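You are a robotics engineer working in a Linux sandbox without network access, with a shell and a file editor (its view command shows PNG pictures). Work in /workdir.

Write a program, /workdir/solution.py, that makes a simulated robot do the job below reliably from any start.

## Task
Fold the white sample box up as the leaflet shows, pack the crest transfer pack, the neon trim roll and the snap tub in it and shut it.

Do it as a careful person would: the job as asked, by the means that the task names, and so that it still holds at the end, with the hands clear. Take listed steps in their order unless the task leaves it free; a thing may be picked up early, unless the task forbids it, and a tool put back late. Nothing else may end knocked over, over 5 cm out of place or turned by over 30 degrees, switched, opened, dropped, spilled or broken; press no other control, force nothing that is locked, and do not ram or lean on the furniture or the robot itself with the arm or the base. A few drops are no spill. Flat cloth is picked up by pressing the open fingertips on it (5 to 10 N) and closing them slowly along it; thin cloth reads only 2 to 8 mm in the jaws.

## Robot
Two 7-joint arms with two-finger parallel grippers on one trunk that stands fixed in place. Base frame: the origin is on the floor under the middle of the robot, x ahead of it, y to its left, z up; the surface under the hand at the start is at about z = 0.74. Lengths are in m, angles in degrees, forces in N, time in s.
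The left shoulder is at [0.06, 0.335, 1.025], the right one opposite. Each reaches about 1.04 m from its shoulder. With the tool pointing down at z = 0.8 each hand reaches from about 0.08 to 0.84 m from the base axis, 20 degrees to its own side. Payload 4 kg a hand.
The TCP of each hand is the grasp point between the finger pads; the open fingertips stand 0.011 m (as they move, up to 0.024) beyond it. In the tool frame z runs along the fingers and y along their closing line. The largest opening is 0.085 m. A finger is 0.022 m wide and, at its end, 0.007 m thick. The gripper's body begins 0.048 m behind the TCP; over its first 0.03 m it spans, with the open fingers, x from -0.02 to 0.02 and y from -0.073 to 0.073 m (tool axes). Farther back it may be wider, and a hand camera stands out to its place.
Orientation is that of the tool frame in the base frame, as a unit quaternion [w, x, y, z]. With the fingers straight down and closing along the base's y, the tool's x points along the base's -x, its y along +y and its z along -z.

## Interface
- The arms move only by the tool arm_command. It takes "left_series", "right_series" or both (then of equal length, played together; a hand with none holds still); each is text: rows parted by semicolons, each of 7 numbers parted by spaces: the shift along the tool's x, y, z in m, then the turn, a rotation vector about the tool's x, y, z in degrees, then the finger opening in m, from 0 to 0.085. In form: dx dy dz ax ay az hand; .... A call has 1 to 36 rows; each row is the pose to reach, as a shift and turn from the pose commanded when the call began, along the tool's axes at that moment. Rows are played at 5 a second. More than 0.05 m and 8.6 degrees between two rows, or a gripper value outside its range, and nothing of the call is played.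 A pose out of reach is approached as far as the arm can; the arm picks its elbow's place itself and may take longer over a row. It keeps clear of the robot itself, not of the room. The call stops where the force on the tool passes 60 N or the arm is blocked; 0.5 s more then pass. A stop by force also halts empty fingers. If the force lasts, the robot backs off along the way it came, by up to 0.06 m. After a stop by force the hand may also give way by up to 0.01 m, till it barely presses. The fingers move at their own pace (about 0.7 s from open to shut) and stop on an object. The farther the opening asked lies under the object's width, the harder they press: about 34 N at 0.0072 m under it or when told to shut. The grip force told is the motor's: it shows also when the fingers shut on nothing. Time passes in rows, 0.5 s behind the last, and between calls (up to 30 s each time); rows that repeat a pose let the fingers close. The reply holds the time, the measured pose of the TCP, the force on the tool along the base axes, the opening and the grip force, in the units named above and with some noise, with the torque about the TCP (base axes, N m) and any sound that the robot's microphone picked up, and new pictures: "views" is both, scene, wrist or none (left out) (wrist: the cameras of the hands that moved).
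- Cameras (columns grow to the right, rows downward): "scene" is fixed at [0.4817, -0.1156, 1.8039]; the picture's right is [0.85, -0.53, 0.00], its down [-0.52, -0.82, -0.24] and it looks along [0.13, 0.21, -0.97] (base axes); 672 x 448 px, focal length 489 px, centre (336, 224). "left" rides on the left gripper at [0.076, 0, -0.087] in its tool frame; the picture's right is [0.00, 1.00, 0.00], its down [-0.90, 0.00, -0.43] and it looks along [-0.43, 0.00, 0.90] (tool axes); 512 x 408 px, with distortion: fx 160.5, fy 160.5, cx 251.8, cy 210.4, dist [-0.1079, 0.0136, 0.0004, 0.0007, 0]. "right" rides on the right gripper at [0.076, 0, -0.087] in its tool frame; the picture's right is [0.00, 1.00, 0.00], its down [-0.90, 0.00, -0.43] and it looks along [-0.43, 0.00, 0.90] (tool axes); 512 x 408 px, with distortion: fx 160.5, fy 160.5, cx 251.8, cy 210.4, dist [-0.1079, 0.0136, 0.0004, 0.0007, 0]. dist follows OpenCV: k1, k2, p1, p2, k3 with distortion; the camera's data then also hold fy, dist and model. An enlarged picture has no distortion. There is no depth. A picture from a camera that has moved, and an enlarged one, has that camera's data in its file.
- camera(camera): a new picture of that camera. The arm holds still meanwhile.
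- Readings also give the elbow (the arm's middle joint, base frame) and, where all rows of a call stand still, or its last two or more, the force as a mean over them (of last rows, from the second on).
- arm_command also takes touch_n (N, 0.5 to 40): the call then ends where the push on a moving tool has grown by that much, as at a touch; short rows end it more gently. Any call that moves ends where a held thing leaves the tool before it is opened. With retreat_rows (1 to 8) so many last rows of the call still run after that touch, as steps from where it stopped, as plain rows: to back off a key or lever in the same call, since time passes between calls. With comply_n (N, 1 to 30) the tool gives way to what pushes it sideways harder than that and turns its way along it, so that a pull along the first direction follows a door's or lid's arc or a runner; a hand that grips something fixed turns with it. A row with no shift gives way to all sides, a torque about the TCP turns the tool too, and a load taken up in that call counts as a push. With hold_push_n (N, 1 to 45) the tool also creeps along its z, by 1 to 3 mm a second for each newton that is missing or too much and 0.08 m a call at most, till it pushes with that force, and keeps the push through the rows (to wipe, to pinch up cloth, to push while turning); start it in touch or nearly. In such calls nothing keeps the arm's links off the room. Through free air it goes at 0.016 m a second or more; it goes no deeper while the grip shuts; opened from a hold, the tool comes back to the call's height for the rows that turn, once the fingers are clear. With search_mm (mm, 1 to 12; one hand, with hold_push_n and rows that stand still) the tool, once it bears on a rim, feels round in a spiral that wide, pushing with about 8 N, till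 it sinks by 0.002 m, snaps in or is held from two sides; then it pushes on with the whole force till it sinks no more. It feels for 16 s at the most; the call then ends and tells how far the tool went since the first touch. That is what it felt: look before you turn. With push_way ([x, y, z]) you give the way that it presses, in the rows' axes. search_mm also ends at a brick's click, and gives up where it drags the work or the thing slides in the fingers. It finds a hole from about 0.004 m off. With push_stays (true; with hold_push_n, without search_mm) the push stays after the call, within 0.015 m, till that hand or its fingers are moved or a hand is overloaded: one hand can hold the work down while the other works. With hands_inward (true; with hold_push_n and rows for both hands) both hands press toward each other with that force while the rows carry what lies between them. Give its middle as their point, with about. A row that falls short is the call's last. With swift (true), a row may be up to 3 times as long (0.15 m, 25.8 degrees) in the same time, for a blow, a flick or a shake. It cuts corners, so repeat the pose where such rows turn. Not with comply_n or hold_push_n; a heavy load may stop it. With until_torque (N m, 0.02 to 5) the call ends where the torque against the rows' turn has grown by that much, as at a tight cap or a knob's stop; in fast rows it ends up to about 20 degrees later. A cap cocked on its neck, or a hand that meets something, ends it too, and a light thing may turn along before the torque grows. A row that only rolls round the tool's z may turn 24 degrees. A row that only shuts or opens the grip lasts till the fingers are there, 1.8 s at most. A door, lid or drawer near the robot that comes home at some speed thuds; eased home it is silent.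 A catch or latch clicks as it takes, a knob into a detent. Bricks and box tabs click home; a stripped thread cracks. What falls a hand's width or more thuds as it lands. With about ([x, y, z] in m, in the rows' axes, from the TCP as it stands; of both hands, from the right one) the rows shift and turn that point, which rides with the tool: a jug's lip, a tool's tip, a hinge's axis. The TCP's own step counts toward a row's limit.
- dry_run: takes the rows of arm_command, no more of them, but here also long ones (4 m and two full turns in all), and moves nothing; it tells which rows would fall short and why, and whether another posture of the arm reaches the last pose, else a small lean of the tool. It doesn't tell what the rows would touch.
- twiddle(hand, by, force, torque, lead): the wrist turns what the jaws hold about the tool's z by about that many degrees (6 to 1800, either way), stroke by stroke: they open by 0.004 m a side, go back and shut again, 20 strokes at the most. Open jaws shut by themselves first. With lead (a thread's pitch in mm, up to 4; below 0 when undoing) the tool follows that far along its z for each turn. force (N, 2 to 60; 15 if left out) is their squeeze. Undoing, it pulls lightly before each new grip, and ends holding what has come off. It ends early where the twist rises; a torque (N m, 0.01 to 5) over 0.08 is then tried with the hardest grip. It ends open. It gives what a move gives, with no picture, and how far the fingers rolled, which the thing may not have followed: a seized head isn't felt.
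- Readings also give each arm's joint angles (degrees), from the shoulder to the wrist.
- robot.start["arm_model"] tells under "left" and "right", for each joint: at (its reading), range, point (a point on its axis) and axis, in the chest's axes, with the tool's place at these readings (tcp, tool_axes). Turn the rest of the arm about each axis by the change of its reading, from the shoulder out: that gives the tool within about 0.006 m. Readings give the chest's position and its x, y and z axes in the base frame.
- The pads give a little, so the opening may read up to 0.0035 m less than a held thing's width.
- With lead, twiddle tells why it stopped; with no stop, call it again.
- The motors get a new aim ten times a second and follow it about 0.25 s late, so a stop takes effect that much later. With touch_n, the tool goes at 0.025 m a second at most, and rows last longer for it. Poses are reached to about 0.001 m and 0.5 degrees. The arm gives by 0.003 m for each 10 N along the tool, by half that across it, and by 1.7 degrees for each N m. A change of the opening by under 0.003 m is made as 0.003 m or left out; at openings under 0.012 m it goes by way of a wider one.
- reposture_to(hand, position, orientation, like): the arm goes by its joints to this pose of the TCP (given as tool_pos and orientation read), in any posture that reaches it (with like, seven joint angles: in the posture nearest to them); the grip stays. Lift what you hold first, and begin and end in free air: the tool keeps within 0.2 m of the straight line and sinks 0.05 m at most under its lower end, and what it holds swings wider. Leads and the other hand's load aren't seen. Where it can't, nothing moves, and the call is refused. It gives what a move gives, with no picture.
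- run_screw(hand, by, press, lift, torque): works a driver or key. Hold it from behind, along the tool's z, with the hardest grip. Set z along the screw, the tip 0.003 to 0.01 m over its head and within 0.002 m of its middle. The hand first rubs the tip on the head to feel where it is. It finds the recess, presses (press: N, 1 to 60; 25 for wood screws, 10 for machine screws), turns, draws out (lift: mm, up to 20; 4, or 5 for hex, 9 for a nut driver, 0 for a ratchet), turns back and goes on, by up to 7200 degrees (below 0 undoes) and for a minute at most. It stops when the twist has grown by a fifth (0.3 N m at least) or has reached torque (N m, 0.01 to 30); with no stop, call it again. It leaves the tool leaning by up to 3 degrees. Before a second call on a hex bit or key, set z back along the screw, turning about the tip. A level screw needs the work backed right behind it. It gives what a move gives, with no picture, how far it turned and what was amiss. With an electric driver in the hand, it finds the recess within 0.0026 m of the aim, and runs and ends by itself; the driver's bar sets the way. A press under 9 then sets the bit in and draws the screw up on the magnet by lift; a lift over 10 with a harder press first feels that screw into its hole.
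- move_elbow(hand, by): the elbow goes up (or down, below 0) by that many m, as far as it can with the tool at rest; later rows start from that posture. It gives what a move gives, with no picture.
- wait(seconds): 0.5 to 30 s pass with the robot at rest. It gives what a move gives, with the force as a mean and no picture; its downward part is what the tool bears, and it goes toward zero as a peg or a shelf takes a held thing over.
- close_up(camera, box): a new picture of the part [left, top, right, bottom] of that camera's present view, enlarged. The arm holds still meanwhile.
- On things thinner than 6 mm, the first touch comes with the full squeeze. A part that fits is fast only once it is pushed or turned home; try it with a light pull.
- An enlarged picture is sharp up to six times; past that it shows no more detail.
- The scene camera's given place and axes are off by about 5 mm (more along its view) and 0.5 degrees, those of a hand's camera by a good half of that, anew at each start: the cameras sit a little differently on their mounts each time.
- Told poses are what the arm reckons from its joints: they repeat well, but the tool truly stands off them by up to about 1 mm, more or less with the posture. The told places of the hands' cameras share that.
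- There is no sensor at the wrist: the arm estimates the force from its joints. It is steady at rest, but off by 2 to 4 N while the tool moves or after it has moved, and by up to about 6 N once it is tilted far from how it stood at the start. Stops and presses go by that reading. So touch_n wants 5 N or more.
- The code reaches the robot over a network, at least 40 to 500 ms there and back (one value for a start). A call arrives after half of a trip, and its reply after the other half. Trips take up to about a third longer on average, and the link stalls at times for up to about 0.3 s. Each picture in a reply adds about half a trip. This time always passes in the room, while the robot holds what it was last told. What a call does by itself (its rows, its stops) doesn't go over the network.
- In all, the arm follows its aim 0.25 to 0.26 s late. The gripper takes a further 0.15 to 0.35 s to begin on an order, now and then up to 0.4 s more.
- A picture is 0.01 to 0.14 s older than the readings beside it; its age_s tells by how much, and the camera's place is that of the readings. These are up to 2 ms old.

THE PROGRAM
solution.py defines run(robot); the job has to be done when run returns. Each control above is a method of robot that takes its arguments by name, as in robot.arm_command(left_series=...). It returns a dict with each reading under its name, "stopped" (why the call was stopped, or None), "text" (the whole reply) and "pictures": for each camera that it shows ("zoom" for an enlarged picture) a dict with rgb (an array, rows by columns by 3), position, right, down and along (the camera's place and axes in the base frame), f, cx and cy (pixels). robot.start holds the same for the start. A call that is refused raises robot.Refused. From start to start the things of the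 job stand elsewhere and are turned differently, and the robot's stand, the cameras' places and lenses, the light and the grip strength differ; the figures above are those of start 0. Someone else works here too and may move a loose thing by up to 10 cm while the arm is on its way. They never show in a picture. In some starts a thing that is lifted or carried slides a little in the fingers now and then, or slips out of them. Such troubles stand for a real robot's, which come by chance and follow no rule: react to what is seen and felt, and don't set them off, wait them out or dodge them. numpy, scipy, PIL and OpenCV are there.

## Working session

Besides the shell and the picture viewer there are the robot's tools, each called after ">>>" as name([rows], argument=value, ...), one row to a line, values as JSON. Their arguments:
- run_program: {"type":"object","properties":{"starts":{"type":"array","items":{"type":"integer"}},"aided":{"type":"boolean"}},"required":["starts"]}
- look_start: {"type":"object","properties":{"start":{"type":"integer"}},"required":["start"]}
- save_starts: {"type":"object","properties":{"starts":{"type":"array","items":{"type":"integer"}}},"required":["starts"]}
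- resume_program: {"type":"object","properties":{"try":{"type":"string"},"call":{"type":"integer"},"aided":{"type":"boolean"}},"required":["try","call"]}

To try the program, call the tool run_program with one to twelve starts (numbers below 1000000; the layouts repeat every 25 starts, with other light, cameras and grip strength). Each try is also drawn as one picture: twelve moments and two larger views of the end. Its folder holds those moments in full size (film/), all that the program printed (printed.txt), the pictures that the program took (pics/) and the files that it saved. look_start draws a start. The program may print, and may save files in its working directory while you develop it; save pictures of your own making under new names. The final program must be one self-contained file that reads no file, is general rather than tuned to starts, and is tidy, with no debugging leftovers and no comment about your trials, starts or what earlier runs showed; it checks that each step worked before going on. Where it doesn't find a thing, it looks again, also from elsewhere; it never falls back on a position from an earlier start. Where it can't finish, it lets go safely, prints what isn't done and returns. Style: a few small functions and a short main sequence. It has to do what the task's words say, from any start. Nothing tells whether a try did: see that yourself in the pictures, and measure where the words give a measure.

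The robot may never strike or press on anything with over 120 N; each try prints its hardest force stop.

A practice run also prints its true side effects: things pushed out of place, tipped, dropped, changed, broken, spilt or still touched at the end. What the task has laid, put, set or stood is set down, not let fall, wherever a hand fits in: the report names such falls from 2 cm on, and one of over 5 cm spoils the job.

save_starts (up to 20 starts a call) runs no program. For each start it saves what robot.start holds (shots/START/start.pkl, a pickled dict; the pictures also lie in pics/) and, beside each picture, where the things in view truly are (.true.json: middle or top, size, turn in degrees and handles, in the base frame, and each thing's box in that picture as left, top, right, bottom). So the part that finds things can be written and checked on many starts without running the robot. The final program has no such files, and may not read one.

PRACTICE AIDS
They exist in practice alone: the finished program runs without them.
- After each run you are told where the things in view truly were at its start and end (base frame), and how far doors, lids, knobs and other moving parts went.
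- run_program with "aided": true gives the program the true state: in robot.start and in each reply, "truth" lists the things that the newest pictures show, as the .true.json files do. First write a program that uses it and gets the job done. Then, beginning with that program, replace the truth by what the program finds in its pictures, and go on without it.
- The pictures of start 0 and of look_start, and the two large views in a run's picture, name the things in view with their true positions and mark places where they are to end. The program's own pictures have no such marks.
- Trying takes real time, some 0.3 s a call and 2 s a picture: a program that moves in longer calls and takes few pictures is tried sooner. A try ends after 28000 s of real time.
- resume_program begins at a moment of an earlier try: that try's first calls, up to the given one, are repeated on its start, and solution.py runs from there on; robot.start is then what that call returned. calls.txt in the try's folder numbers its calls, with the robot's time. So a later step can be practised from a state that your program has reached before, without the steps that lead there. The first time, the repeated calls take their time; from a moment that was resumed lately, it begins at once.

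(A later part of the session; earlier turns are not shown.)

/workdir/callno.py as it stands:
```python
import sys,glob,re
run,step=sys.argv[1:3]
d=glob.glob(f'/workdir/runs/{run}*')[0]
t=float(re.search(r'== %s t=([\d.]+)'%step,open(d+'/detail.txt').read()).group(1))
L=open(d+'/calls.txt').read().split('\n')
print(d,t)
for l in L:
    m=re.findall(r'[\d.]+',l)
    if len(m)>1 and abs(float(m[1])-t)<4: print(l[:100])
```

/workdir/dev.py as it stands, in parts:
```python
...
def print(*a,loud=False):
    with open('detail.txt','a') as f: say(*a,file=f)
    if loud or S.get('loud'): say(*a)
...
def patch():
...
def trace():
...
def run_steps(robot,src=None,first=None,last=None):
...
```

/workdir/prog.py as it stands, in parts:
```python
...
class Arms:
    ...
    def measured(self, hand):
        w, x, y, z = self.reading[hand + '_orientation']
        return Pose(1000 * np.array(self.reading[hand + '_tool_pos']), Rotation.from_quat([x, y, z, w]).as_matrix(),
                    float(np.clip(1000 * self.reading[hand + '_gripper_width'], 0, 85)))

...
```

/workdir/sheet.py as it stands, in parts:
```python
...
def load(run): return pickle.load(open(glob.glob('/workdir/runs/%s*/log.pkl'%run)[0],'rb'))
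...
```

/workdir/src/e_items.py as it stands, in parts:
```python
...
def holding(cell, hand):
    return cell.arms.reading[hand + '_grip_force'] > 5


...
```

>>> run_program(starts=[38,44,30,31,32,34], aided=true)

```text
start 38: the program ran to its end; ended at 689 s after 305 calls; force stops 0; side effects: none; picture: runs/076_start38/film.png
truly, at the start (base frame, m): white sample box middle [0.614, -0.073, 0.741], turned 20.0 degrees; crest transfer pack middle [0.612, 0.337, 0.751], turned 166.0 degrees; white sample box inside top [0.614, -0.071, 0.743], turned 20.0 degrees; neon trim roll middle [0.753, -0.322, 0.752], turned 47.0 degrees; snap tub middle [0.895, -0.268, 0.755], turned -104.0 degrees; white sample box left front ear middle [0.548, -0.212, 0.741], turned to -0.0 degrees (shut 90.0, open 0.0); white sample box left side middle [0.511, -0.111, 0.741], turned to 0.0 degrees (shut 90.0, open 0.0); white sample box inner wall middle [0.67, -0.223, 0.741], turned to 0.0 degrees (shut 90.0, open 0.0); white sample box wall top middle [0.66, -0.198, 0.741], turned to -0.0 degrees (shut 90.0, open 0.0); white sample box front wall middle [0.651, -0.172, 0.741], turned to -0.0 degrees (shut 90.0, open 0.0); white sample box left lid wing middle [0.448, 0.089, 0.741], turned to 0.0 degrees (shut 90.0, open 0.0); white sample box lid flap middle [0.51, 0.211, 0.741], turned to 0.0 degrees (shut 90.0, open 0.0); white sample box lid middle [0.543, 0.121, 0.741], turned to -0.0 degrees (shut 90.0, open 0.0); white sample box left back ear middle [0.474, -0.012, 0.741], turned to 0.0 degrees (shut 90.0, open 0.0); white sample box right front ear middle [0.755, -0.135, 0.741], turned to -0.0 degrees (shut 90.0, open 0.0); white sample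 box back wall middle [0.578, 0.026, 0.741], turned to -0.0 degrees (shut 90.0, open 0.0)
truly, at the end (base frame, m): white sample box middle [0.557, -0.059, 0.741], turned 0.0 degrees; white sample box inside top [0.557, -0.057, 0.743], turned 0.0 degrees; white sample box wall top middle [0.557, -0.137, 0.79], turned to 90.0 degrees (shut 90.0, open 0.0); white sample box front wall middle [0.557, -0.141, 0.766], turned to 89.4 degrees (shut 90.0, open 0.0); white sample box lid flap middle [0.557, -0.129, 0.772], turned to 87.6 degrees (shut 90.0, open 0.0); white sample box inner wall middle [0.557, -0.133, 0.766], turned to 89.2 degrees (shut 90.0, open 0.0); white sample box lid middle [0.557, -0.052, 0.791], turned to 91.9 degrees (shut 90.0, open 0.0); white sample box right lid wing middle [0.638, -0.054, 0.772], turned to 90.7 degrees (shut 90.0, open 0.0); white sample box left lid wing middle [0.475, -0.055, 0.772], turned to 92.0 degrees (shut 90.0, open 0.0); white sample box right side middle [0.643, -0.058, 0.766], turned to 89.3 degrees (shut 90.0, open 0.0); white sample box left side middle [0.47, -0.059, 0.766], turned to 89.3 degrees (shut 90.0, open 0.0); white sample box back wall middle [0.556, 0.024, 0.766], turned to 87.3 degrees (shut 90.0, open 0.0); white sample box right back ear middle [0.616, 0.02, 0.766], turned to 89.4 degrees (shut 90.0, open 0.0)
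truly, parts that move: white sample box left front ear turns from 90 (shut) to 0 (open) degrees: -0 at the start, -28.2 to 156.2 on the way, 89.6 at the end; white sample box left side turns from 90 (shut) to 0 (open) degrees: 0 at the start, -0.1 to 146.8 on the way, 89.3 at the end; white sample box inner wall turns from 90 (shut) to 0 (open) degrees: 0 at the start, 0 to 109.4 on the way, 89.2 at the end; white sample box wall top turns from 90 (shut) to 0 (open) degrees: -0 at the start, -0 to 96.3 on the way, 90 at the end; white sample box front wall turns from 90 (shut) to 0 (open) degrees: -0 at the start, -0 to 90.6 on the way, 89.4 at the end; white sample box left lid wing turns from 90 (shut) to 0 (open) degrees: 0 at the start, 0 to 156.1 on the way, 92 at the end; white sample box lid flap turns from 90 (shut) to 0 (open) degrees: 0 at the start, 0 to 102.7 on the way, 87.6 at the end; white sample box lid turns from 90 (shut) to 0 (open) degrees: -0 at the start, -0 to 91.9 on the way, 91.9 at the end
DONE t=689

start 44: the program ran to its end; ended at 680 s after 315 calls; force stops 0; side effects: none; picture: runs/076_start44/film.png
truly, at the start (base frame, m): white sample box middle [0.659, 0.009, 0.741], turned 152.0 degrees; crest transfer pack middle [0.546, 0.398, 0.751], turned 75.0 degrees; white sample box inside top [0.658, 0.008, 0.743], turned 152.0 degrees; neon trim roll middle [0.514, -0.371, 0.752], turned 144.0 degrees; snap tub middle [0.637, -0.307, 0.755], turned -153.0 degrees; white sample box lid flap middle [0.517, -0.258, 0.741], turned to 0.0 degrees (shut 90.0, open 0.0); white sample box lid middle [0.562, -0.173, 0.741], turned to 0.0 degrees (shut 90.0, open 0.0); white sample box right lid wing middle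 [0.472, -0.129, 0.741], turned to 0.0 degrees (shut 90.0, open 0.0); white sample box right front ear middle [0.612, 0.156, 0.741], turned to -0.0 degrees (shut 90.0, open 0.0); white sample box left lid wing middle [0.649, -0.223, 0.741], turned to 0.0 degrees (shut 90.0, open 0.0); white sample box back wall middle [0.609, -0.084, 0.741], turned to -0.0 degrees (shut 90.0, open 0.0); white sample box right side middle [0.561, 0.061, 0.741], turned to 0.0 degrees (shut 90.0, open 0.0); white sample box right back ear middle [0.512, -0.032, 0.741], turned to 0.0 degrees (shut 90.0, open 0.0); white sample box left back ear middle [0.707, -0.136, 0.741], turned to 0.0 degrees (shut 90.0, open 0.0); white sample box front wall middle [0.709, 0.102, 0.741], turned to -0.0 degrees (shut 90.0, open 0.0); white sample box wall top middle [0.721, 0.127, 0.741], turned to -0.0 degrees (shut 90.0, open 0.0)
truly, at the end (base frame, m): white sample box inside top [0.551, 0.06, 0.743], turned 180.0 degrees; white sample box wall top middle [0.552, 0.14, 0.789], turned to 92.1 degrees (shut 90.0, open 0.0); white sample box front wall middle [0.552, 0.144, 0.766], turned to 89.4 degrees (shut 90.0, open 0.0); white sample box lid flap middle [0.551, 0.132, 0.773], turned to 87.8 degrees (shut 90.0, open 0.0); white sample box inner wall middle [0.551, 0.137, 0.766], turned to 87.1 degrees (shut 90.0, open 0.0); white sample box lid middle [0.551, 0.055, 0.791], turned to 91.6 degrees (shut 90.0, open 0.0); white sample box left lid wing middle [0.633, 0.058, 0.772], turned to 90.7 degrees (shut 90.0, open 0.0); white sample box left side middle [0.638, 0.061, 0.766], turned to 89.5 degrees (shut 90.0, open 0.0); white sample box right lid wing middle [0.47, 0.058, 0.773], turned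 to 92.3 degrees (shut 90.0, open 0.0); white sample box right side middle [0.464, 0.062, 0.766], turned to 89.5 degrees (shut 90.0, open 0.0); white sample box back wall middle [0.551, -0.021, 0.766], turned to 87.3 degrees (shut 90.0, open 0.0)
truly, parts that move: white sample box lid flap turns from 90 (shut) to 0 (open) degrees: 0 at the start, 0 to 102.6 on the way, 87.8 at the end; white sample box lid turns from 90 (shut) to 0 (open) degrees: 0 at the start, -0.1 to 91.6 on the way, 91.6 at the end; white sample box right lid wing turns from 90 (shut) to 0 (open) degrees: 0 at the start, -0.1 to 156.9 on the way, 92.3 at the end; white sample box right front ear turns from 90 (shut) to 0 (open) degrees: -0 at the start, -28 to 156.1 on the way, 89.6 at the end; white sample box left lid wing turns from 90 (shut) to 0 (open) degrees: 0 at the start, 0 to 154.1 on the way, 90.7 at the end; white sample box back wall turns from 90 (shut) to 0 (open) degrees: -0 at the start, -0.1 to 90.5 on the way, 87.3 at the end; white sample box right side turns from 90 (shut) to 0 (open) degrees: 0 at the start, -0.2 to 146.8 on the way, 89.5 at the end; white sample box right back ear turns from 90 (shut) to 0 (open) degrees: 0 at the start, -28 to 150.9 on the way, 89.4 at the end
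DONE t=680

start 30: the program ran to its end; ended at 801 s after 330 calls; force stops 0; side effects: none; picture: runs/076_start30/film.png
truly, at the start (base frame, m): white sample box middle [0.605, -0.087, 0.741], turned -14.0 degrees; crest transfer pack middle [0.805, 0.371, 0.751], turned 87.0 degrees; white sample box inside top [0.606, -0.085, 0.743], turned -14.0 degrees; neon trim roll middle [0.701, -0.373, 0.752], turned -72.0 degrees; snap tub middle [0.568, -0.292, 0.755], turned 94.0 degrees; white sample box left lid wing middle [0.558, 0.14, 0.741], turned to 0.0 degrees (shut 90.0, open 0.0); white sample box left back ear middle [0.523, 0.042, 0.741], turned to 0.0 degrees (shut 90.0, open 0.0); white sample box lid middle [0.655, 0.113, 0.741], turned to 0.0 degrees (shut 90.0, open 0.0); white sample box inner wall middle [0.567, -0.242, 0.741], turned to 0.0 degrees (shut 90.0, open 0.0); white sample box lid flap middle [0.678, 0.206, 0.741], turned to 0.0 degrees (shut 90.0, open 0.0); white sample box wall top middle [0.573, -0.216, 0.741], turned to -0.0 degrees (shut 90.0, open 0.0); white sample box back wall middle [0.631, 0.016, 0.741], turned to -0.0 degrees (shut 90.0, open 0.0); white sample box front wall middle [0.58, -0.19, 0.741], turned to -0.0 degrees (shut 90.0, open 0.0); white sample box left front ear middle [0.472, -0.165, 0.741], turned to -0.0 degrees (shut 90.0, open 0.0); white sample box left side middle [0.498, -0.061, 0.741], turned to 0.0 degrees (shut 90.0, open 0.0); white sample box right front ear middle [0.687, -0.218, 0.741], turned to -0.0 degrees (shut 90.0, open 0.0)
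truly, at the end (base frame, m): white sample box middle [0.56, -0.052, 0.741], turned -1.0 degrees; white sample box inside top [0.56, -0.05, 0.743], turned -1.0 degrees; white sample box wall top middle [0.559, -0.131, 0.789], turned to 90.7 degrees (shut 90.0, open 0.0); white sample box front wall middle [0.559, -0.134, 0.766], turned to 89.4 degrees (shut 90.0, open 0.0); white sample box inner wall middle [0.559, -0.127, 0.766], turned to 88.5 degrees (shut 90.0, open 0.0); white sample box lid flap middle [0.559, -0.122, 0.771], turned to 87.3 degrees (shut 90.0, open 0.0); white sample box lid middle [0.56, -0.045, 0.79], turned to 92.2 degrees (shut 90.0, open 0.0); white sample box right lid wing middle [0.642, -0.049, 0.772], turned to 90.3 degrees (shut 90.0, open 0.0); white sample box right side middle [0.647, -0.053, 0.766], turned to 89.3 degrees (shut 90.0, open 0.0); white sample box left lid wing middle [0.479, -0.047, 0.772], turned to 92.1 degrees (shut 90.0, open 0.0); white sample box left side middle [0.473, -0.051, 0.766], turned to 89.3 degrees (shut 90.0, open 0.0); white sample box back wall middle [0.561, 0.031, 0.766], turned to 87.3 degrees (shut 90.0, open 0.0); white sample box right back ear middle [0.621, 0.026, 0.766], turned to 89.4 degrees (shut 90.0, open 0.0)
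truly, parts that move: white sample box left lid wing turns from 90 (shut) to 0 (open) degrees: 0 at the start, 0 to 156.2 on the way, 92.1 at the end; white sample box left back ear turns from 90 (shut) to 0 (open) degrees: 0 at the start, -27.9 to 150.6 on the way, 89.4 at the end; white sample box lid turns from 90 (shut) to 0 (open) degrees: 0 at the start, 0 to 92.2 on the way, 92.2 at the end; white sample box inner wall turns from 90 (shut) to 0 (open) degrees: 0 at the start, 0 to 108.9 on the way, 88.5 at the end; white sample box lid flap turns from 90 (shut) to 0 (open) degrees: 0 at the start, 0 to 101.2 on the way, 87.3 at the end; white sample box wall top turns from 90 (shut) to 0 (open) degrees: -0 at the start, -0 to 97.5 on the way, 90.7 at the end; white sample box back wall turns from 90 (shut) to 0 (open) degrees: -0 at the start, -0.1 to 90.5 on the way, 87.3 at the end; white sample box front wall turns from 90 (shut) to 0 (open) degrees: -0 at the start, -0 to 90.7 on the way, 89.4 at the end
DONE t=801

start 31: the program ran to its end; ended at 652 s after 283 calls; force stops 0; side effects: none; picture: runs/076_start31/film.png
truly, at the start (base frame, m): white sample box middle [0.635, -0.086, 0.741], turned -1.0 degrees; crest transfer pack middle [0.581, 0.333, 0.751], turned 176.0 degrees; white sample box inside top [0.635, -0.084, 0.743], turned -1.0 degrees; neon trim roll middle [0.771, -0.38, 0.752], turned 104.0 degrees; snap tub middle [0.538, -0.507, 0.755], turned 47.0 degrees; white sample box left front ear middle [0.522, -0.191, 0.741], turned to -0.0 degrees (shut 90.0, open 0.0); white sample box left back ear middle [0.527, 0.022, 0.741], turned to 0.0 degrees (shut 90.0, open 0.0); white sample box left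 lid wing middle [0.54, 0.126, 0.741], turned to 0.0 degrees (shut 90.0, open 0.0); white sample box back wall middle [0.638, 0.02, 0.741], turned to -0.0 degrees (shut 90.0, open 0.0); white sample box inner wall middle [0.631, -0.246, 0.741], turned to 0.0 degrees (shut 90.0, open 0.0); white sample box lid middle [0.64, 0.12, 0.741], turned to 0.0 degrees (shut 90.0, open 0.0); white sample box wall top middle [0.631, -0.219, 0.741], turned to -0.0 degrees (shut 90.0, open 0.0); white sample box front wall middle [0.632, -0.192, 0.741], turned to -0.0 degrees (shut 90.0, open 0.0); white sample box left side middle [0.524, -0.083, 0.741], turned to 0.0 degrees (shut 90.0, open 0.0); white sample box lid flap middle [0.643, 0.216, 0.741], turned to 0.0 degrees (shut 90.0, open 0.0); white sample box right lid wing middle [0.741, 0.121, 0.741], turned to 0.0 degrees (shut 90.0, open 0.0)
truly, at the end (base frame, m): white sample box middle [0.549, -0.055, 0.741], turned 0.0 degrees; white sample box wall top middle [0.549, -0.134, 0.79], turned to 89.4 degrees (shut 90.0, open 0.0); white sample box front wall middle [0.549, -0.137, 0.766], turned to 89.4 degrees (shut 90.0, open 0.0); white sample box lid flap middle [0.549, -0.125, 0.772], turned to 87.6 degrees (shut 90.0, open 0.0); white sample box inner wall middle [0.549, -0.13, 0.766], turned to 89.7 degrees (shut 90.0, open 0.0); white sample box lid middle [0.549, -0.048, 0.791], turned to 91.9 degrees (shut 90.0, open 0.0); white sample box right lid wing middle [0.631, -0.051, 0.772], turned to 90.3 degrees (shut 90.0, open 0.0); white sample box left lid wing middle [0.468, -0.051, 0.772], turned to 92.4 degrees (shut 90.0, open 0.0); white sample box right side middle [0.636, -0.055, 0.766], turned to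 89.2 degrees (shut 90.0, open 0.0); white sample box left side middle [0.463, -0.055, 0.766], turned to 89.2 degrees (shut 90.0, open 0.0); white sample box back wall middle [0.549, 0.028, 0.766], turned to 87.3 degrees (shut 90.0, open 0.0); white sample box right back ear middle [0.609, 0.023, 0.766], turned to 89.4 degrees (shut 90.0, open 0.0)
truly, parts that move: white sample box left front ear turns from 90 (shut) to 0 (open) degrees: -0 at the start, -31.1 to 153.1 on the way, 89.6 at the end; white sample box left back ear turns from 90 (shut) to 0 (open) degrees: 0 at the start, -31.1 to 150.9 on the way, 89.4 at the end; white sample box left lid wing turns from 90 (shut) to 0 (open) degrees: 0 at the start, -0.2 to 156.6 on the way, 92.4 at the end; white sample box back wall turns from 90 (shut) to 0 (open) degrees: -0 at the start, -0.4 to 90.5 on the way, 87.3 at the end; white sample box inner wall turns from 90 (shut) to 0 (open) degrees: 0 at the start, 0 to 107.8 on the way, 89.7 at the end; white sample box lid turns from 90 (shut) to 0 (open) degrees: 0 at the start, -0.1 to 91.9 on the way, 91.9 at the end; white sample box wall top turns from 90 (shut) to 0 (open) degrees: -0 at the start, -0 to 97.2 on the way, 89.4 at the end; white sample box front wall turns from 90 (shut) to 0 (open) degrees: -0 at the start, -0 to 90.6 on the way, 89.4 at the end
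DONE t=652

start 32: the program ran to its end; ended at 647 s after 286 calls; force stops 0; side effects: none; picture: runs/076_start32/film.png
truly, at the start (base frame, m): white sample box middle [0.663, -0.025, 0.741], turned 3.0 degrees; crest transfer pack middle [0.701, 0.414, 0.751], turned 136.0 degrees; white sample box inside top [0.663, -0.024, 0.743], turned 3.0 degrees; neon trim roll middle [0.551, -0.286, 0.752], turned 45.0 degrees; snap tub middle [0.726, -0.388, 0.755], turned -143.0 degrees; white sample box left front ear middle [0.558, -0.139, 0.741], turned to -0.0 degrees (shut 90.0, open 0.0); white sample box inner wall middle [0.671, -0.185, 0.741], turned to 0.0 degrees (shut 90.0, open 0.0); white sample box wall top middle [0.67, -0.158, 0.741], turned to -0.0 degrees (shut 90.0, open 0.0); white sample box front wall middle [0.669, -0.131, 0.741], turned to -0.0 degrees (shut 90.0, open 0.0); white sample box left side middle [0.552, -0.031, 0.741], turned to 0.0 degrees (shut 90.0, open 0.0); white sample box left lid wing middle [0.551, 0.178, 0.741], turned to 0.0 degrees (shut 90.0, open 0.0); white sample box left back ear middle [0.547, 0.074, 0.741], turned to 0.0 degrees (shut 90.0, open 0.0); white sample box lid middle [0.652, 0.181, 0.741], turned to 0.0 degrees (shut 90.0, open 0.0); white sample box right front ear middle [0.779, -0.127, 0.741], turned to -0.0 degrees (shut 90.0, open 0.0); white sample box back wall middle [0.657, 0.08, 0.741], turned to -0.0 degrees (shut 90.0, open 0.0); white sample box lid flap middle [0.647, 0.276, 0.741], turned to 0.0 degrees (shut 90.0, open 0.0)
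truly, at the end (base frame, m): white sample box wall top middle [0.556, -0.136, 0.789], turned to 91.6 degrees (shut 90.0, open 0.0); white sample box front wall middle [0.556, -0.139, 0.766], turned to 89.4 degrees (shut 90.0, open 0.0); white sample box lid flap middle [0.556, -0.128, 0.772], turned to 87.4 degrees (shut 90.0, open 0.0); white sample box inner wall middle [0.556, -0.132, 0.766], turned to 87.6 degrees (shut 90.0, open 0.0); white sample box lid middle [0.555, -0.05, 0.79], turned to 92.0 degrees (shut 90.0, open 0.0); white sample box left lid wing middle [0.474, -0.054, 0.772], turned to 92.1 degrees (shut 90.0, open 0.0); white sample box right side middle [0.642, -0.056, 0.766], turned to 89.4 degrees (shut 90.0, open 0.0); white sample box left side middle [0.469, -0.058, 0.766], turned to 89.4 degrees (shut 90.0, open 0.0); white sample box back wall middle [0.555, 0.025, 0.766], turned to 87.3 degrees (shut 90.0, open 0.0); white sample box right back ear middle [0.614, 0.022, 0.766], turned to 89.4 degrees (shut 90.0, open 0.0); leaflet middle [0.932, 0.122, 0.873], turned -94.0 degrees
truly, parts that move: white sample box left front ear turns from 90 (shut) to 0 (open) degrees: -0 at the start, -32 to 157.3 on the way, 89.6 at the end; white sample box inner wall turns from 90 (shut) to 0 (open) degrees: 0 at the start, 0 to 108.9 on the way, 87.6 at the end; white sample box wall top turns from 90 (shut) to 0 (open) degrees: -0 at the start, -0 to 97.3 on the way, 91.6 at the end; white sample box front wall turns from 90 (shut) to 0 (open) degrees: -0 at the start, -0 to 90.6 on the way, 89.4 at the end; white sample box left side turns from 90 (shut) to 0 (open) degrees: 0 at the start, -0.2 to 147.7 on the way, 89.4 at the end; white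 sample box left lid wing turns from 90 (shut) to 0 (open) degrees: 0 at the start, -0.1 to 156.3 on the way, 92.1 at the end; white sample box left back ear turns from 90 (shut) to 0 (open) degrees: 0 at the start, -31.9 to 151.8 on the way, 89.4 at the end; white sample box lid turns from 90 (shut) to 0 (open) degrees: 0 at the start, -0.1 to 92 on the way, 92 at the end
DONE t=647

start 34: the program ran to its end; ended at 757 s after 304 calls; force stops 0; side effects: none; picture: runs/076_start34/film.png
truly, at the start (base frame, m): white sample box middle [0.649, 0.011, 0.741], turned 20.0 degrees; crest transfer pack middle [0.638, 0.383, 0.751], turned 71.0 degrees; white sample box inside top [0.648, 0.013, 0.743], turned 20.0 degrees; neon trim roll middle [0.581, -0.228, 0.752], turned 89.0 degrees; snap tub middle [0.71, -0.21, 0.755], turned 3.0 degrees; white sample box left lid wing middle [0.482, 0.172, 0.741], turned to 0.0 degrees (shut 90.0, open 0.0); white sample box lid middle [0.577, 0.204, 0.741], turned to 0.0 degrees (shut 90.0, open 0.0); white sample box lid flap middle [0.543, 0.294, 0.741], turned to 0.0 degrees (shut 90.0, open 0.0); white sample box left back ear middle [0.509, 0.071, 0.741], turned to 0.0 degrees (shut 90.0, open 0.0); white sample box back wall middle [0.612, 0.11, 0.741], turned to -0.0 degrees (shut 90.0, open 0.0); white sample box right lid wing middle [0.67, 0.242, 0.741], turned to 0.0 degrees (shut 90.0, open 0.0); white sample box left front ear middle [0.583, -0.128, 0.741], turned to -0.0 degrees (shut 90.0, open 0.0); white sample box left side middle [0.545, -0.028, 0.741], turned to 0.0 degrees (shut 90.0, open 0.0); white sample box right back ear middle [0.716, 0.148, 0.741], turned to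 0.0 degrees (shut 90.0, open 0.0); white sample box front wall middle [0.686, -0.088, 0.741], turned to -0.0 degrees (shut 90.0, open 0.0); white sample box wall top middle [0.696, -0.114, 0.741], turned to -0.0 degrees (shut 90.0, open 0.0)
truly, at the end (base frame, m): white sample box middle [0.557, -0.06, 0.741], turned 0.0 degrees; white sample box inside top [0.557, -0.059, 0.743], turned 0.0 degrees; white sample box wall top middle [0.557, -0.139, 0.789], turned to 91.1 degrees (shut 90.0, open 0.0); white sample box front wall middle [0.557, -0.142, 0.766], turned to 89.4 degrees (shut 90.0, open 0.0); white sample box inner wall middle [0.557, -0.135, 0.766], turned to 88.0 degrees (shut 90.0, open 0.0); white sample box lid flap middle [0.557, -0.13, 0.771], turned to 87.2 degrees (shut 90.0, open 0.0); white sample box lid middle [0.556, -0.053, 0.79], turned to 92.4 degrees (shut 90.0, open 0.0); white sample box right lid wing middle [0.638, -0.056, 0.771], turned to 92.0 degrees (shut 90.0, open 0.0); white sample box right side middle [0.643, -0.059, 0.766], turned to 89.4 degrees (shut 90.0, open 0.0); white sample box left side middle [0.47, -0.061, 0.766], turned to 89.3 degrees (shut 90.0, open 0.0); white sample box back wall middle [0.556, 0.022, 0.766], turned to 87.3 degrees (shut 90.0, open 0.0); white sample box right back ear middle [0.616, 0.019, 0.766], turned to 89.4 degrees (shut 90.0, open 0.0)
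truly, parts that move: white sample box left lid wing turns from 90 (shut) to 0 (open) degrees: 0 at the start, 0 to 158.1 on the way, 93.4 at the end; white sample box lid turns from 90 (shut) to 0 (open) degrees: 0 at the start, 0 to 92.4 on the way, 92.4 at the end; white sample box lid flap turns from 90 (shut) to 0 (open) degrees: 0 at the start, 0 to 101.4 on the way, 87.2 at the end; white sample box left back ear turns from 90 (shut) to 0 (open) degrees: 0 at the start, -27.9 to 151 on the way, 89.4 at the end; white sample box back wall turns from 90 (shut) to 0 (open) degrees: -0 at the start, -0.2 to 90.5 on the way, 87.3 at the end; white sample box right lid wing turns from 90 (shut) to 0 (open) degrees: 0 at the start, 0 to 155.9 on the way, 92 at the end; white sample box left front ear turns from 90 (shut) to 0 (open) degrees: -0 at the start, -27.9 to 154.5 on the way, 89.6 at the end; white sample box left side turns from 90 (shut) to 0 (open) degrees: 0 at the start, -0.1 to 146.7 on the way, 89.3 at the end
DONE t=757
```

```bash
cd /workdir && python3 summ.py 076; for s in 30 34; do sed -n '/== place_blank/,/== fold_sides/p;/== pack_all/,/== shut_lid/p' runs/076_start$s/detail.txt | cut -c1-150; done
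```

```text
076_start30 table=32 cameras=42 blank=49 sides=70 ears=98 wall=90 edges=102 lid=42 all=195 lid=75
    t=550.2 ['deliver'] stopped in row 5 (left hand): the held thing left the tool; the comman
    t=586.7 ['deliver'] stopped in row 6 (left hand): the held thing left the tool; the comman
    t=674.9 ['deliver'] stopped in row 6 (right hand): the held thing left the tool; the comma
    outlines ['-86.0', '-85.0']
076_start31 table=30 cameras=37 blank=45 sides=64 ears=87 wall=84 edges=93 lid=39 all=104 lid=65
    t=619.6 ['tuck_flap'] stopped in row 4 (left hand): the held thing left the tool; the comman
    outlines ['-88.0', '-87.0']
076_start32 table=30 cameras=37 blank=55 sides=64 ears=89 wall=81 edges=94 lid=40 all=84 lid=67
    outlines ['-86.5', '-84.5']
076_start34 table=33 cameras=43 blank=98 sides=70 ears=100 wall=92 edges=105 lid=44 all=92 lid=73
    t=404.1 ['roll_front_wall'] stopped in row 23 (right hand): the held thing left the tool; the comm
    outlines ['-86.5', '-84.5']
076_start38 table=30 cameras=37 blank=44 sides=65 ears=89 wall=86 edges=93 lid=40 all=136 lid=64
    t=537.9 ['deliver'] stopped in row 10 (right hand): the held thing left the tool; the comm
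    outlines ['-85.0', '-83.5']
076_start44 table=30 cameras=35 blank=52 sides=63 ears=86 wall=80 edges=91 lid=39 all=135 lid=64
    t=493.0 ['deliver'] stopped in row 5 (left hand): the held thing left the tool; the comman
    tub t=506 [ 642.5 -344.1] 0 err [-1.5  5.9]
    t=569.6 ['deliver'] stopped in row 10 (right hand): the held thing left the tool; the comm
    outlines ['-88.0', '-88.0']
== place_blank t=74.2
   tub t=76 [ 568.6 -292.1] 0 err [ 0.6 -0.1] 
   TRUE MOVE snap tub [ 568. -292.  755.] -> [ 585. -380.  755.] tilt 0
   tub t=92 [ 586.5 -380.1] 0 err [ 1.5 -0.1] 
   tub t=95 [ 586.5 -380.1] 0 err [ 1.5 -0.1] 
   seen t=101 r n=198 606.2,-85.9,-13.6 err 1.2,1.1,0.4 
   seen t=119 r n=192 560.9,-49.8,-2.4 err 0.9,1.2,0.6 
== fold_sides t=122.9
== pack_all t=525.1
   pack t=538 [804.6 370.5] -3 err [-0.4 -0.5] 0
   pack t=541 [804.6 370.5] -3 err [-0.4 -0.5] 0
   t=550.2 ['deliver'] stopped in row 5 (left hand): the held thing left the tool; the comman 
   pack t=554 [803.9 371.2] -3 err [-0.1  0.2] 0
   RESYNC t=558 left [-0.8 -0.6 -1.8] 0.1
   pack t=558 [803.9 371.2] -3 err [-0.1  0.2] 0
   TRUE MOVE crest transfer pack [804. 371. 751.] -> [736. 370. 751.] tilt 0
   pack t=574 [735.9 369.8] -3 err [-0.1 -0.2] 0
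   pack t=577 [735.9 370.5] -3 err [-0.1  0.5] 0
   t=586.7 ['deliver'] stopped in row 6 (left hand): the held thing left the tool; the comman 
   pack t=589 [737.3 366.5] -6 err [1.3 0.5] 1
   seen t=596 r n=106 561.6,-49.0,-0.5 err 0.6,1.0,0.5 
   pack t=603 [735.9 367.9] -6 err [-0.1  1.9] 1
   roll t=603 [ 703.9 -374. ] 0 err [ 2.9 -1. ] 
   tub t=603 [ 587.9 -378.7] 0 err [2.9 1.3] 
   pack t=611 [735.9 366.5] -6 err [-0.1  0.5] 1
   TRUE MOVE crest transfer pack [736. 366. 751.] -> [522. -50. 754.] tilt 0
   pack t=631 [521.8 -47.4] 90 err [-0.2  2.6] 1
   roll t=640 [ 701.3 -372.8] 0 err [0.3 0.2] 
   TRUE MOVE neon trim roll [ 701. -373.  752.] -> [596. -74. 755.] tilt 0
   roll t=657 [596.6 -72.1] 0 err [0.6 1.9] 
   tub t=665 [ 586.5 -380.1] 0 err [ 1.5 -0.1] 
   t=674.9 ['deliver'] stopped in row 6 (right hand): the held thing left the tool; the comma 
   TRUE MOVE snap tub [ 585. -380.  755.] -> [ 580. -360.  755.] tilt 0
   tub t=677 [ 582.5 -359.4] 0 err [2.5 0.6] 
   seen t=684 r n=100 561.9,-49.2,-0.4 err 0.9,0.8,0.6 
   tub t=691 [ 581.3 -359.4] 0 err [1.3 0.6] 
   tub t=698 [ 581.3 -359.4] 0 err [1.3 0.6] 
   TRUE MOVE snap tub [ 580. -360.  755.] -> [599. -13. 758.] tilt 0
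   tub t=714 [599.2 -13.5] 0 err [ 0.2 -0.5] 
== shut_lid t=719.9
== place_blank t=76.6
   roll t=80 [ 580.6 -228.1] 0 err [-0.4 -0.1] 
   roll t=83 [ 580.6 -228.8] 0 err [-0.4 -0.8] 
   TRUE MOVE neon trim roll [ 581. -228.  752.] -> [ 617. -320.  752.] tilt 0
   roll t=99 [ 616.6 -319.4] 0 err [-0.4  0.6] 
   roll t=102 [ 616.6 -319.4] 0 err [-0.4  0.6] 
   tub t=108 [ 709.3 -210.9] 0 err [-0.7 -0.9] 
   tub t=110 [ 709.3 -210.2] 0 err [-0.7 -0.2] 
   TRUE MOVE snap tub [ 710. -210.  755.] -> [ 722. -290.  755.] tilt 0
   tub t=127 [ 722.  -290.2] 0 err [ 0.  -0.2] 
   tub t=130 [ 721.3 -289.5] 0 err [-0.7  0.5] 
   seen t=135 r n=200 648.8,10.8,20.5 err -0.2,-0.2,0.5 
   seen t=155 r n=192 556.2,-66.7,-0.6 err 0.2,-0.7,0.4 
   seen t=170 r n=194 556.7,-55.7,0.2 err -0.3,-0.7,0.2 
== fold_sides t=174.9
== pack_all t=585.3
   pack t=596 [638.  382.5] 160 err [ 0.  -0.5] -0
   pack t=599 [638.  382.5] 160 err [ 0.  -0.5] -0
   RESYNC t=619 left [-0.8  0.  -1.8] 0.1
   TRUE MOVE crest transfer pack [638. 383. 751.] -> [518. -59. 754.] tilt 0
   pack t=619 [517.3 -56.8] 92 err [-0.7  2.2] 0
   roll t=628 [ 616.6 -320.1] 0 err [-0.4 -0.1] 
   TRUE MOVE neon trim roll [ 617. -320.  752.] -> [594. -81. 755.] tilt 0
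   roll t=645 [593.3 -78.2] 0 err [-0.7  2.8] 
   tub t=654 [ 721.3 -290. ] 0 err [-0.7  0. ] 
   TRUE MOVE snap tub [ 722. -290.  755.] -> [596. -22. 758.] tilt 0
   tub t=671 [595.9 -21.5] 0 err [-0.1  0.5] 
== shut_lid t=676.8
```

```bash
cd /workdir && for s in 38 44; do sed -n '/== pack_all/,/== shut_lid/p' runs/076_start$s/detail.txt | cut -c1-150; done; python3 callno.py 076_start30 pack_all; python3 callno.py 076_start44 pack_all
cat > solution.py <<'EOF'
import sys; sys.path.insert(0,'/workdir')
from dev import *
def run(robot):
    P.SQUEEZE=4
    h=P.holding
    def holding(cell,hand):
        print('   grip',cell.arms.reading['time'],cell.arms.reading[hand+'_grip_force'],cell.arms.reading[hand+'_gripper_width']); return h(cell,hand)
    P.holding=holding
    patch(); trace(); run_steps(robot,'076_start30','pack_all','pack_all')
EOF
```

```text
== pack_all t=483.9
   pack t=495 [615.2 370. ] 76 err [0.2 0. ] 0
   TRUE MOVE crest transfer pack [615. 370. 751.] -> [518. -55. 754.] tilt 0
   pack t=517 [517.3 -52.8] 92 err [-0.7  2.2] 2
   t=524.9 ['close_in']  ['right hand out of reach, approached as far as the arm can: row 7 (row 7: joint 4 at its end (1 is at the shoulder); short b
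   roll t=527 [ 751.9 -321.5] 0 err [-1.1  0.5] 
   roll t=528 [ 751.9 -320.8] 0 err [-1.1  1.2] 
   t=537.9 ['deliver'] stopped in row 10 (right hand): the held thing left the tool; the comm 
   TRUE MOVE neon trim roll [ 753. -322.  752.] -> [ 734. -299.  752.] tilt 180
   roll t=541 [ 734. -298.] 0 err [0. 1.] 
   seen t=547 r n=101 556.5,-56.9,0.5 err -0.5,1.1,0.5 
   roll t=552 [ 734.5 -298.7] 0 err [0.5 0.3] 
   tub t=552 [ 893.3 -266.7] 0 err [-1.7  1.3] 
   roll t=558 [ 733.3 -298. ] 0 err [-0.7  1. ] 
   TRUE MOVE neon trim roll [ 734. -299.  752.] -> [592. -82. 755.] tilt 180
   roll t=574 [591.2 -78.2] 0 err [-0.8  3.8] 
   tub t=583 [ 894.5 -267.4] 0 err [-0.5  0.6] 
   TRUE MOVE snap tub [ 895. -268.  755.] -> [ 735. -261.  755.] tilt 0
   tub t=598 [ 735.2 -259.4] 0 err [0.2 1.6] 
   tub t=600 [ 735.2 -259.4] 0 err [0.2 1.6] 
   t=612.6 ['deliver'] stopped in row 5 (right hand): the force on the tool changed by as muc 
   TRUE MOVE snap tub [ 735. -261.  755.] -> [594. -22. 758.] tilt 0
   tub t=615 [593.3 -21.5] 0 err [-0.7  0.5] 
   RESYNC t=620 right [-1.8 -0.5 -0.8] 0.4
== shut_lid t=620.3
== pack_all t=475.7
   pack t=485 [545.3 397.8] 165 err [-0.7 -0.2] 0
   t=493.0 ['deliver'] stopped in row 5 (left hand): the held thing left the tool; the comman 
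   pack t=495 [546.7 395.9] 165 err [ 1.7 -0.1] -1
   seen t=500 l n=107 553.7,57.7,-1.3 err 0.7,-0.3,-0.3 
   pack t=506 [545.3 397.8] 165 err [0.3 1.8] -1
   tub t=506 [ 642.5 -344.1] 0 err [-1.5  5.9] 
   pack t=511 [544.6 395.9] 165 err [-0.4 -0.1] -1
   TRUE MOVE crest transfer pack [545. 396. 751.] -> [515.  60. 754.] tilt 0
   pack t=527 [515.2  59.2] 88 err [ 0.2 -0.8] -0
   roll t=535 [ 514.  -370.7] 0 err [0.  0.3] 
   TRUE MOVE neon trim roll [ 514. -371.  752.] -> [589.  82. 755.] tilt 0
   roll t=552 [589.3  80.6] 0 err [ 0.3 -1.4] 
   tub t=559 [ 644.6 -350.7] 0 err [ 0.6 -0.7] 
   tub t=561 [ 643.9 -350.7] 0 err [-0.1 -0.7] 
   t=569.6 ['deliver'] stopped in row 10 (right hand): the held thing left the tool; the comm 
   TRUE MOVE snap tub [ 644. -350.  755.] -> [ 680. -378.  755.] tilt 0
   tub t=572 [ 681.8 -376.1] 0 err [1.8 1.9] 
   seen t=578 l n=105 553.3,57.7,-1.1 err 0.3,-0.3,-0.1 
   tub t=583 [ 680.6 -377.5] 0 err [0.6 0.5] 
   tub t=588 [ 680.6 -378. ] 0 err [0.6 0. ] 
   TRUE MOVE snap tub [ 680. -378.  755.] -> [590.  23. 758.] tilt 0
   tub t=606 [589.8  22.5] 0 err [-0.2 -0.5] 
== shut_lid t=610.6
/workdir/runs/076_start30 525.1
200 522.0 s arm_command
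201 525.1 s arm_command
202 525.5 s camera
203 526.0 s camera
/workdir/runs/076_start44 475.7
206 472.9 s arm_command
207 475.7 s arm_command
208 475.7 s camera
209 475.9 s camera
210 479.5 s arm_command
```

>>> resume_program(try="076_start30", call=201, aided=true)

```text
start 30: the program ran to its end; ended at 726 s after 109 calls; force stops 0; side effects: sample snaps was dropped, not set down; snap tub was let fall 5 cm into its place; picture: runs/077_start30/film.png
truly, at the start (base frame, m): white sample box middle [0.605, -0.087, 0.741], turned -14.0 degrees; crest transfer pack middle [0.805, 0.371, 0.751], turned 87.0 degrees; white sample box inside top [0.606, -0.085, 0.743], turned -14.0 degrees; neon trim roll middle [0.701, -0.373, 0.752], turned -72.0 degrees; snap tub middle [0.568, -0.292, 0.755], turned 94.0 degrees; white sample box left lid wing middle [0.558, 0.14, 0.741], turned to 0.0 degrees (shut 90.0, open 0.0); white sample box left back ear middle [0.523, 0.042, 0.741], turned to 0.0 degrees (shut 90.0, open 0.0); white sample box lid middle [0.655, 0.113, 0.741], turned to 0.0 degrees (shut 90.0, open 0.0); white sample box inner wall middle [0.567, -0.242, 0.741], turned to 0.0 degrees (shut 90.0, open 0.0); white sample box lid flap middle [0.678, 0.206, 0.741], turned to 0.0 degrees (shut 90.0, open 0.0); white sample box wall top middle [0.573, -0.216, 0.741], turned to -0.0 degrees (shut 90.0, open 0.0); white sample box back wall middle [0.631, 0.016, 0.741], turned to -0.0 degrees (shut 90.0, open 0.0); white sample box front wall middle [0.58, -0.19, 0.741], turned to -0.0 degrees (shut 90.0, open 0.0); white sample box left front ear middle [0.472, -0.165, 0.741], turned to -0.0 degrees (shut 90.0, open 0.0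); white sample box left side middle [0.498, -0.061, 0.741], turned to 0.0 degrees (shut 90.0, open 0.0); white sample box right front ear middle [0.687, -0.218, 0.741], turned to -0.0 degrees (shut 90.0, open 0.0)
truly, at the end (base frame, m): white sample box middle [0.561, -0.05, 0.741], turned -1.0 degrees; crest transfer pack middle [0.523, -0.05, 0.754], turned 0.0 degrees; white sample box inside top [0.561, -0.049, 0.743], turned -1.0 degrees; neon trim roll middle [0.596, -0.074, 0.755], turned -162.0 degrees; snap tub middle [0.573, -0.324, 0.764], turned 145.0 degrees; white sample box lid flap middle [0.564, 0.186, 0.89], turned to 50.7 degrees (shut 90.0, open 0.0); white sample box lid middle [0.563, 0.128, 0.82], turned to 2.8 degrees (shut 90.0, open 0.0); white sample box wall top middle [0.559, -0.129, 0.789], turned to 90.7 degrees (shut 90.0, open 0.0); white sample box left lid wing middle [0.482, 0.119, 0.836], turned to 92.7 degrees (shut 90.0, open 0.0); white sample box right lid wing middle [0.644, 0.117, 0.837], turned to 90.8 degrees (shut 90.0, open 0.0); white sample box front wall middle [0.559, -0.132, 0.766], turned to 89.4 degrees (shut 90.0, open 0.0); white sample box inner wall middle [0.56, -0.125, 0.766], turned to 88.4 degrees (shut 90.0, open 0.0); white sample box back wall middle [0.562, 0.051, 0.756], turned to 37.6 degrees (shut 90.0, open 0.0); white sample box right side middle [0.647, -0.051, 0.766], turned to 89.3 degrees (shut 90.0, open 0.0); white sample box left side middle [0.474, -0.049, 0.766], turned to 89.3 degrees (shut 90.0, open 0.0); white sample box left back ear middle [0.502, 0.029, 0.766], turned to 88.6 degrees (shut 90.0, open 0.0)
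truly, parts that move: white sample box left lid wing turns from 90 (shut) to 0 (open) degrees: 0 at the start, 0 to 156.2 on the way, 92.7 at the end; white sample box left back ear turns from 90 (shut) to 0 (open) degrees: 0 at the start, -27.9 to 150.6 on the way, 88.6 at the end; white sample box lid turns from 90 (shut) to 0 (open) degrees: 0 at the start, 0 to 15.3 on the way, 2.8 at the end; white sample box inner wall turns from 90 (shut) to 0 (open) degrees: 0 at the start, 0 to 108.9 on the way, 88.4 at the end; white sample box lid flap turns from 90 (shut) to 0 (open) degrees: 0 at the start, 0 to 93 on the way, 50.7 at the end; white sample box wall top turns from 90 (shut) to 0 (open) degrees: -0 at the start, -0 to 97.5 on the way, 90.7 at the end; white sample box back wall turns from 90 (shut) to 0 (open) degrees: -0 at the start, -0.1 to 37.6 on the way, 37.6 at the end; white sample box front wall turns from 90 (shut) to 0 (open) degrees: -0 at the start, -0 to 90.7 on the way, 89.4 at the end
FAILED t=726 ['pack_all:1212', 'pack:1127', 'search:958'] Failed('the snap tub is not to be seen')
```

```bash
cd /workdir && cut -c1-150 runs/077_start30/detail.txt; cat sheet.py; python3 -c "
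import pickle,dev
L=pickle.load(open('runs/077_start30/log.pkl','rb'))
print([(i,e['hand'][0],round(e['time'])) for i,e in enumerate(L)])
print(L[-1]['T'].get('snap tub')); print([e['T'].get('snap tub') for e in L[10:14]])"
```

```text
== pack_all t=525.1
   pack t=535 [804.6 370.5] -3 err [-0.4 -0.5] 0
   pack t=538 [804.6 370.5] -3 err [-0.4 -0.5] 0
   grip 546.2 18.6 0.052
   t=548.0 ['deliver'] stopped in row 5 (left hand): the held thing left the tool; the comman 
   grip 548.0 0.0 0.0481
   pack t=553 [803.2 370.5] -2 err [0.2 0.5] 0
   pack t=556 [803.2 370.5] -2 err [0.2 0.5] 0
   grip 563.8 18.4 0.052
   grip 565.9 18.4 0.052
   grip 565.9 18.4 0.052
   TRUE MOVE crest transfer pack [803. 370. 751.] -> [736. 370. 751.] tilt 0
   pack t=572 [735.9 370.5] -2 err [-0.1  0.5] 0
   pack t=575 [735.9 370.5] -2 err [-0.1  0.5] 0
   grip 583.0 16.4 0.052
   t=585.1 ['deliver'] stopped in row 6 (left hand): the held thing left the tool; the comman 
   grip 585.1 0.1 0.0481
   TRUE MOVE crest transfer pack [736. 370. 751.] -> [737. 366. 751.] tilt 0
   pack t=588 [738.  366.5] 172 err [1.  0.5] 0
   seen t=595 r n=106 562.0,-49.2,-0.6 err 1.0,0.8,0.4 
   pack t=602 [736.6 368.6] 172 err [-0.4  2.6] 0
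   roll t=602 [ 704.6 -374.7] 0 err [ 3.6 -1.7] 
   tub t=602 [ 587.9 -378.7] 0 err [2.9 1.3] 
   pack t=610 [737.3 366.5] 172 err [0.3 0.5] 0
   grip 617.7 18.6 0.052
   grip 625.4 18.8 0.052
   grip 625.4 18.8 0.052
   TRUE MOVE crest transfer pack [737. 366. 751.] -> [523. -50. 754.] tilt 0
   pack t=630 [522.5 -48.1] 90 err [-0.5  1.9] 0
   roll t=640 [ 702.  -372.8] 0 err [1.  0.2] 
   roll t=642 [ 702.  -372.8] 0 err [1.  0.2] 
   grip 649.3 17.9 0.0533
   grip 653.6 17.3 0.0528
   grip 653.6 17.3 0.0528
   TRUE MOVE neon trim roll [ 701. -373.  752.] -> [596. -74. 755.] tilt 0
   roll t=658 [597.3 -71.6] 0 err [1.3 2.4] 
   tub t=667 [ 586.5 -380.1] 0 err [ 1.5 -0.1] 
   grip 674.8 17.7 0.0473
   t=676.8 ['deliver'] stopped in row 6 (right hand): the held thing left the tool; the comma 
   grip 676.8 0.0 0.0432
   TRUE MOVE snap tub [ 585. -380.  755.] -> [ 573. -324.  764.] tilt 87
   seen t=686 r n=100 561.6,-49.3,-0.6 err 0.6,0.7,0.4 
FAILED t=726 ['pack_all:1212', 'pack:1127', 'search:958'] Failed('the snap tub is not to be seen')
import sys,pickle,glob,cv2,numpy as np
import dev
def load(run): return pickle.load(open(glob.glob('/workdir/runs/%s*/log.pkl'%run)[0],'rb'))
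def sheet(imgs,labels,cols,scale,out='view/m0.png'):
    ims=[]
    for im,l in zip(imgs,labels):
        im=cv2.resize(np.ascontiguousarray(im[:,:,::-1]),None,fx=scale,fy=scale,interpolation=cv2.INTER_AREA if scale<1 else cv2.INTER_CUBIC)
        cv2.putText(im,l,(3,13),0,0.45,(0,255,255),1); ims.append(im)
    h=max(i.shape[0] for i in ims); w=max(i.shape[1] for i in ims)
    S=np.zeros((h*((len(ims)+cols-1)//cols),w*cols,3),np.uint8)
    for k,i in enumerate(ims): S[k//cols*h:k//cols*h+i.shape[0],k%cols*w:k%cols*w+i.shape[1]]=i
    cv2.imwrite(out,S)
if __name__=='__main__':
    L=load(sys.argv[1]); idx=eval(sys.argv[2]) if len(sys.argv)>2 else range(len(L))
    sheet([L[i]['pic']['rgb'] for i in idx],['%d %s %s %s'%(i,L[i]['stage'],L[i]['hand'][0],L[i]['names']) for i in idx],int(sys.argv[3]) if len(sys.argv)>3 else 5,float(sys.argv[4]) if len(sys.argv)>4 else .6)
[(0, 'l', 535), (1, 'l', 538), (2, 'l', 553), (3, 'l', 556), (4, 'l', 572), (5, 'l', 575), (6, 'l', 588), (7, 'r', 595), (8, 'l', 602), (9, 'l', 610), (10, 'l', 630), (11, 'r', 640), (12, 'r', 642), (13, 'r', 658), (14, 'r', 667), (15, 'r', 679), (16, 'r', 686), (17, 'r', 693), (18, 'r', 696), (19, 'r', 701), (20, 'r', 704), (21, 'l', 710), (22, 'l', 714), (23, 'l', 718), (24, 'l', 722)]
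{'name': 'snap tub', 'centre': [0.573, -0.324, 0.764], 'size': [0.048, 0.048, 0.03], 'yaw': 145.0, 'tilt': 87, 'foot_top_z': [0.734, 0.793]}
[{'name': 'snap tub', 'centre': [0.585, -0.38, 0.755], 'size': [0.048, 0.048, 0.03], 'yaw': 94.0, 'tilt': 0, 'foot_top_z': [0.74, 0.77]}, {'name': 'snap tub', 'centre': [0.585, -0.38, 0.755], 'size': [0.048, 0.048, 0.03], 'yaw': 94.0, 'tilt': 0, 'foot_top_z': [0.74, 0.77]}, {'name': 'snap tub', 'centre': [0.585, -0.38, 0.755], 'size': [0.048, 0.048, 0.03], 'yaw': 94.0, 'tilt': 0, 'foot_top_z': [0.74, 0.77]}, {'name': 'snap tub', 'centre': [0.585, -0.38, 0.755], 'size': [0.048, 0.048, 0.03], 'yaw': 94.0, 'tilt': 0, 'foot_top_z': [0.74, 0.77]}]
```

```bash
cd /workdir; python3 sheet.py 077 "[14,15,17,18]" 2 1.3
```

```text
(no output)
```

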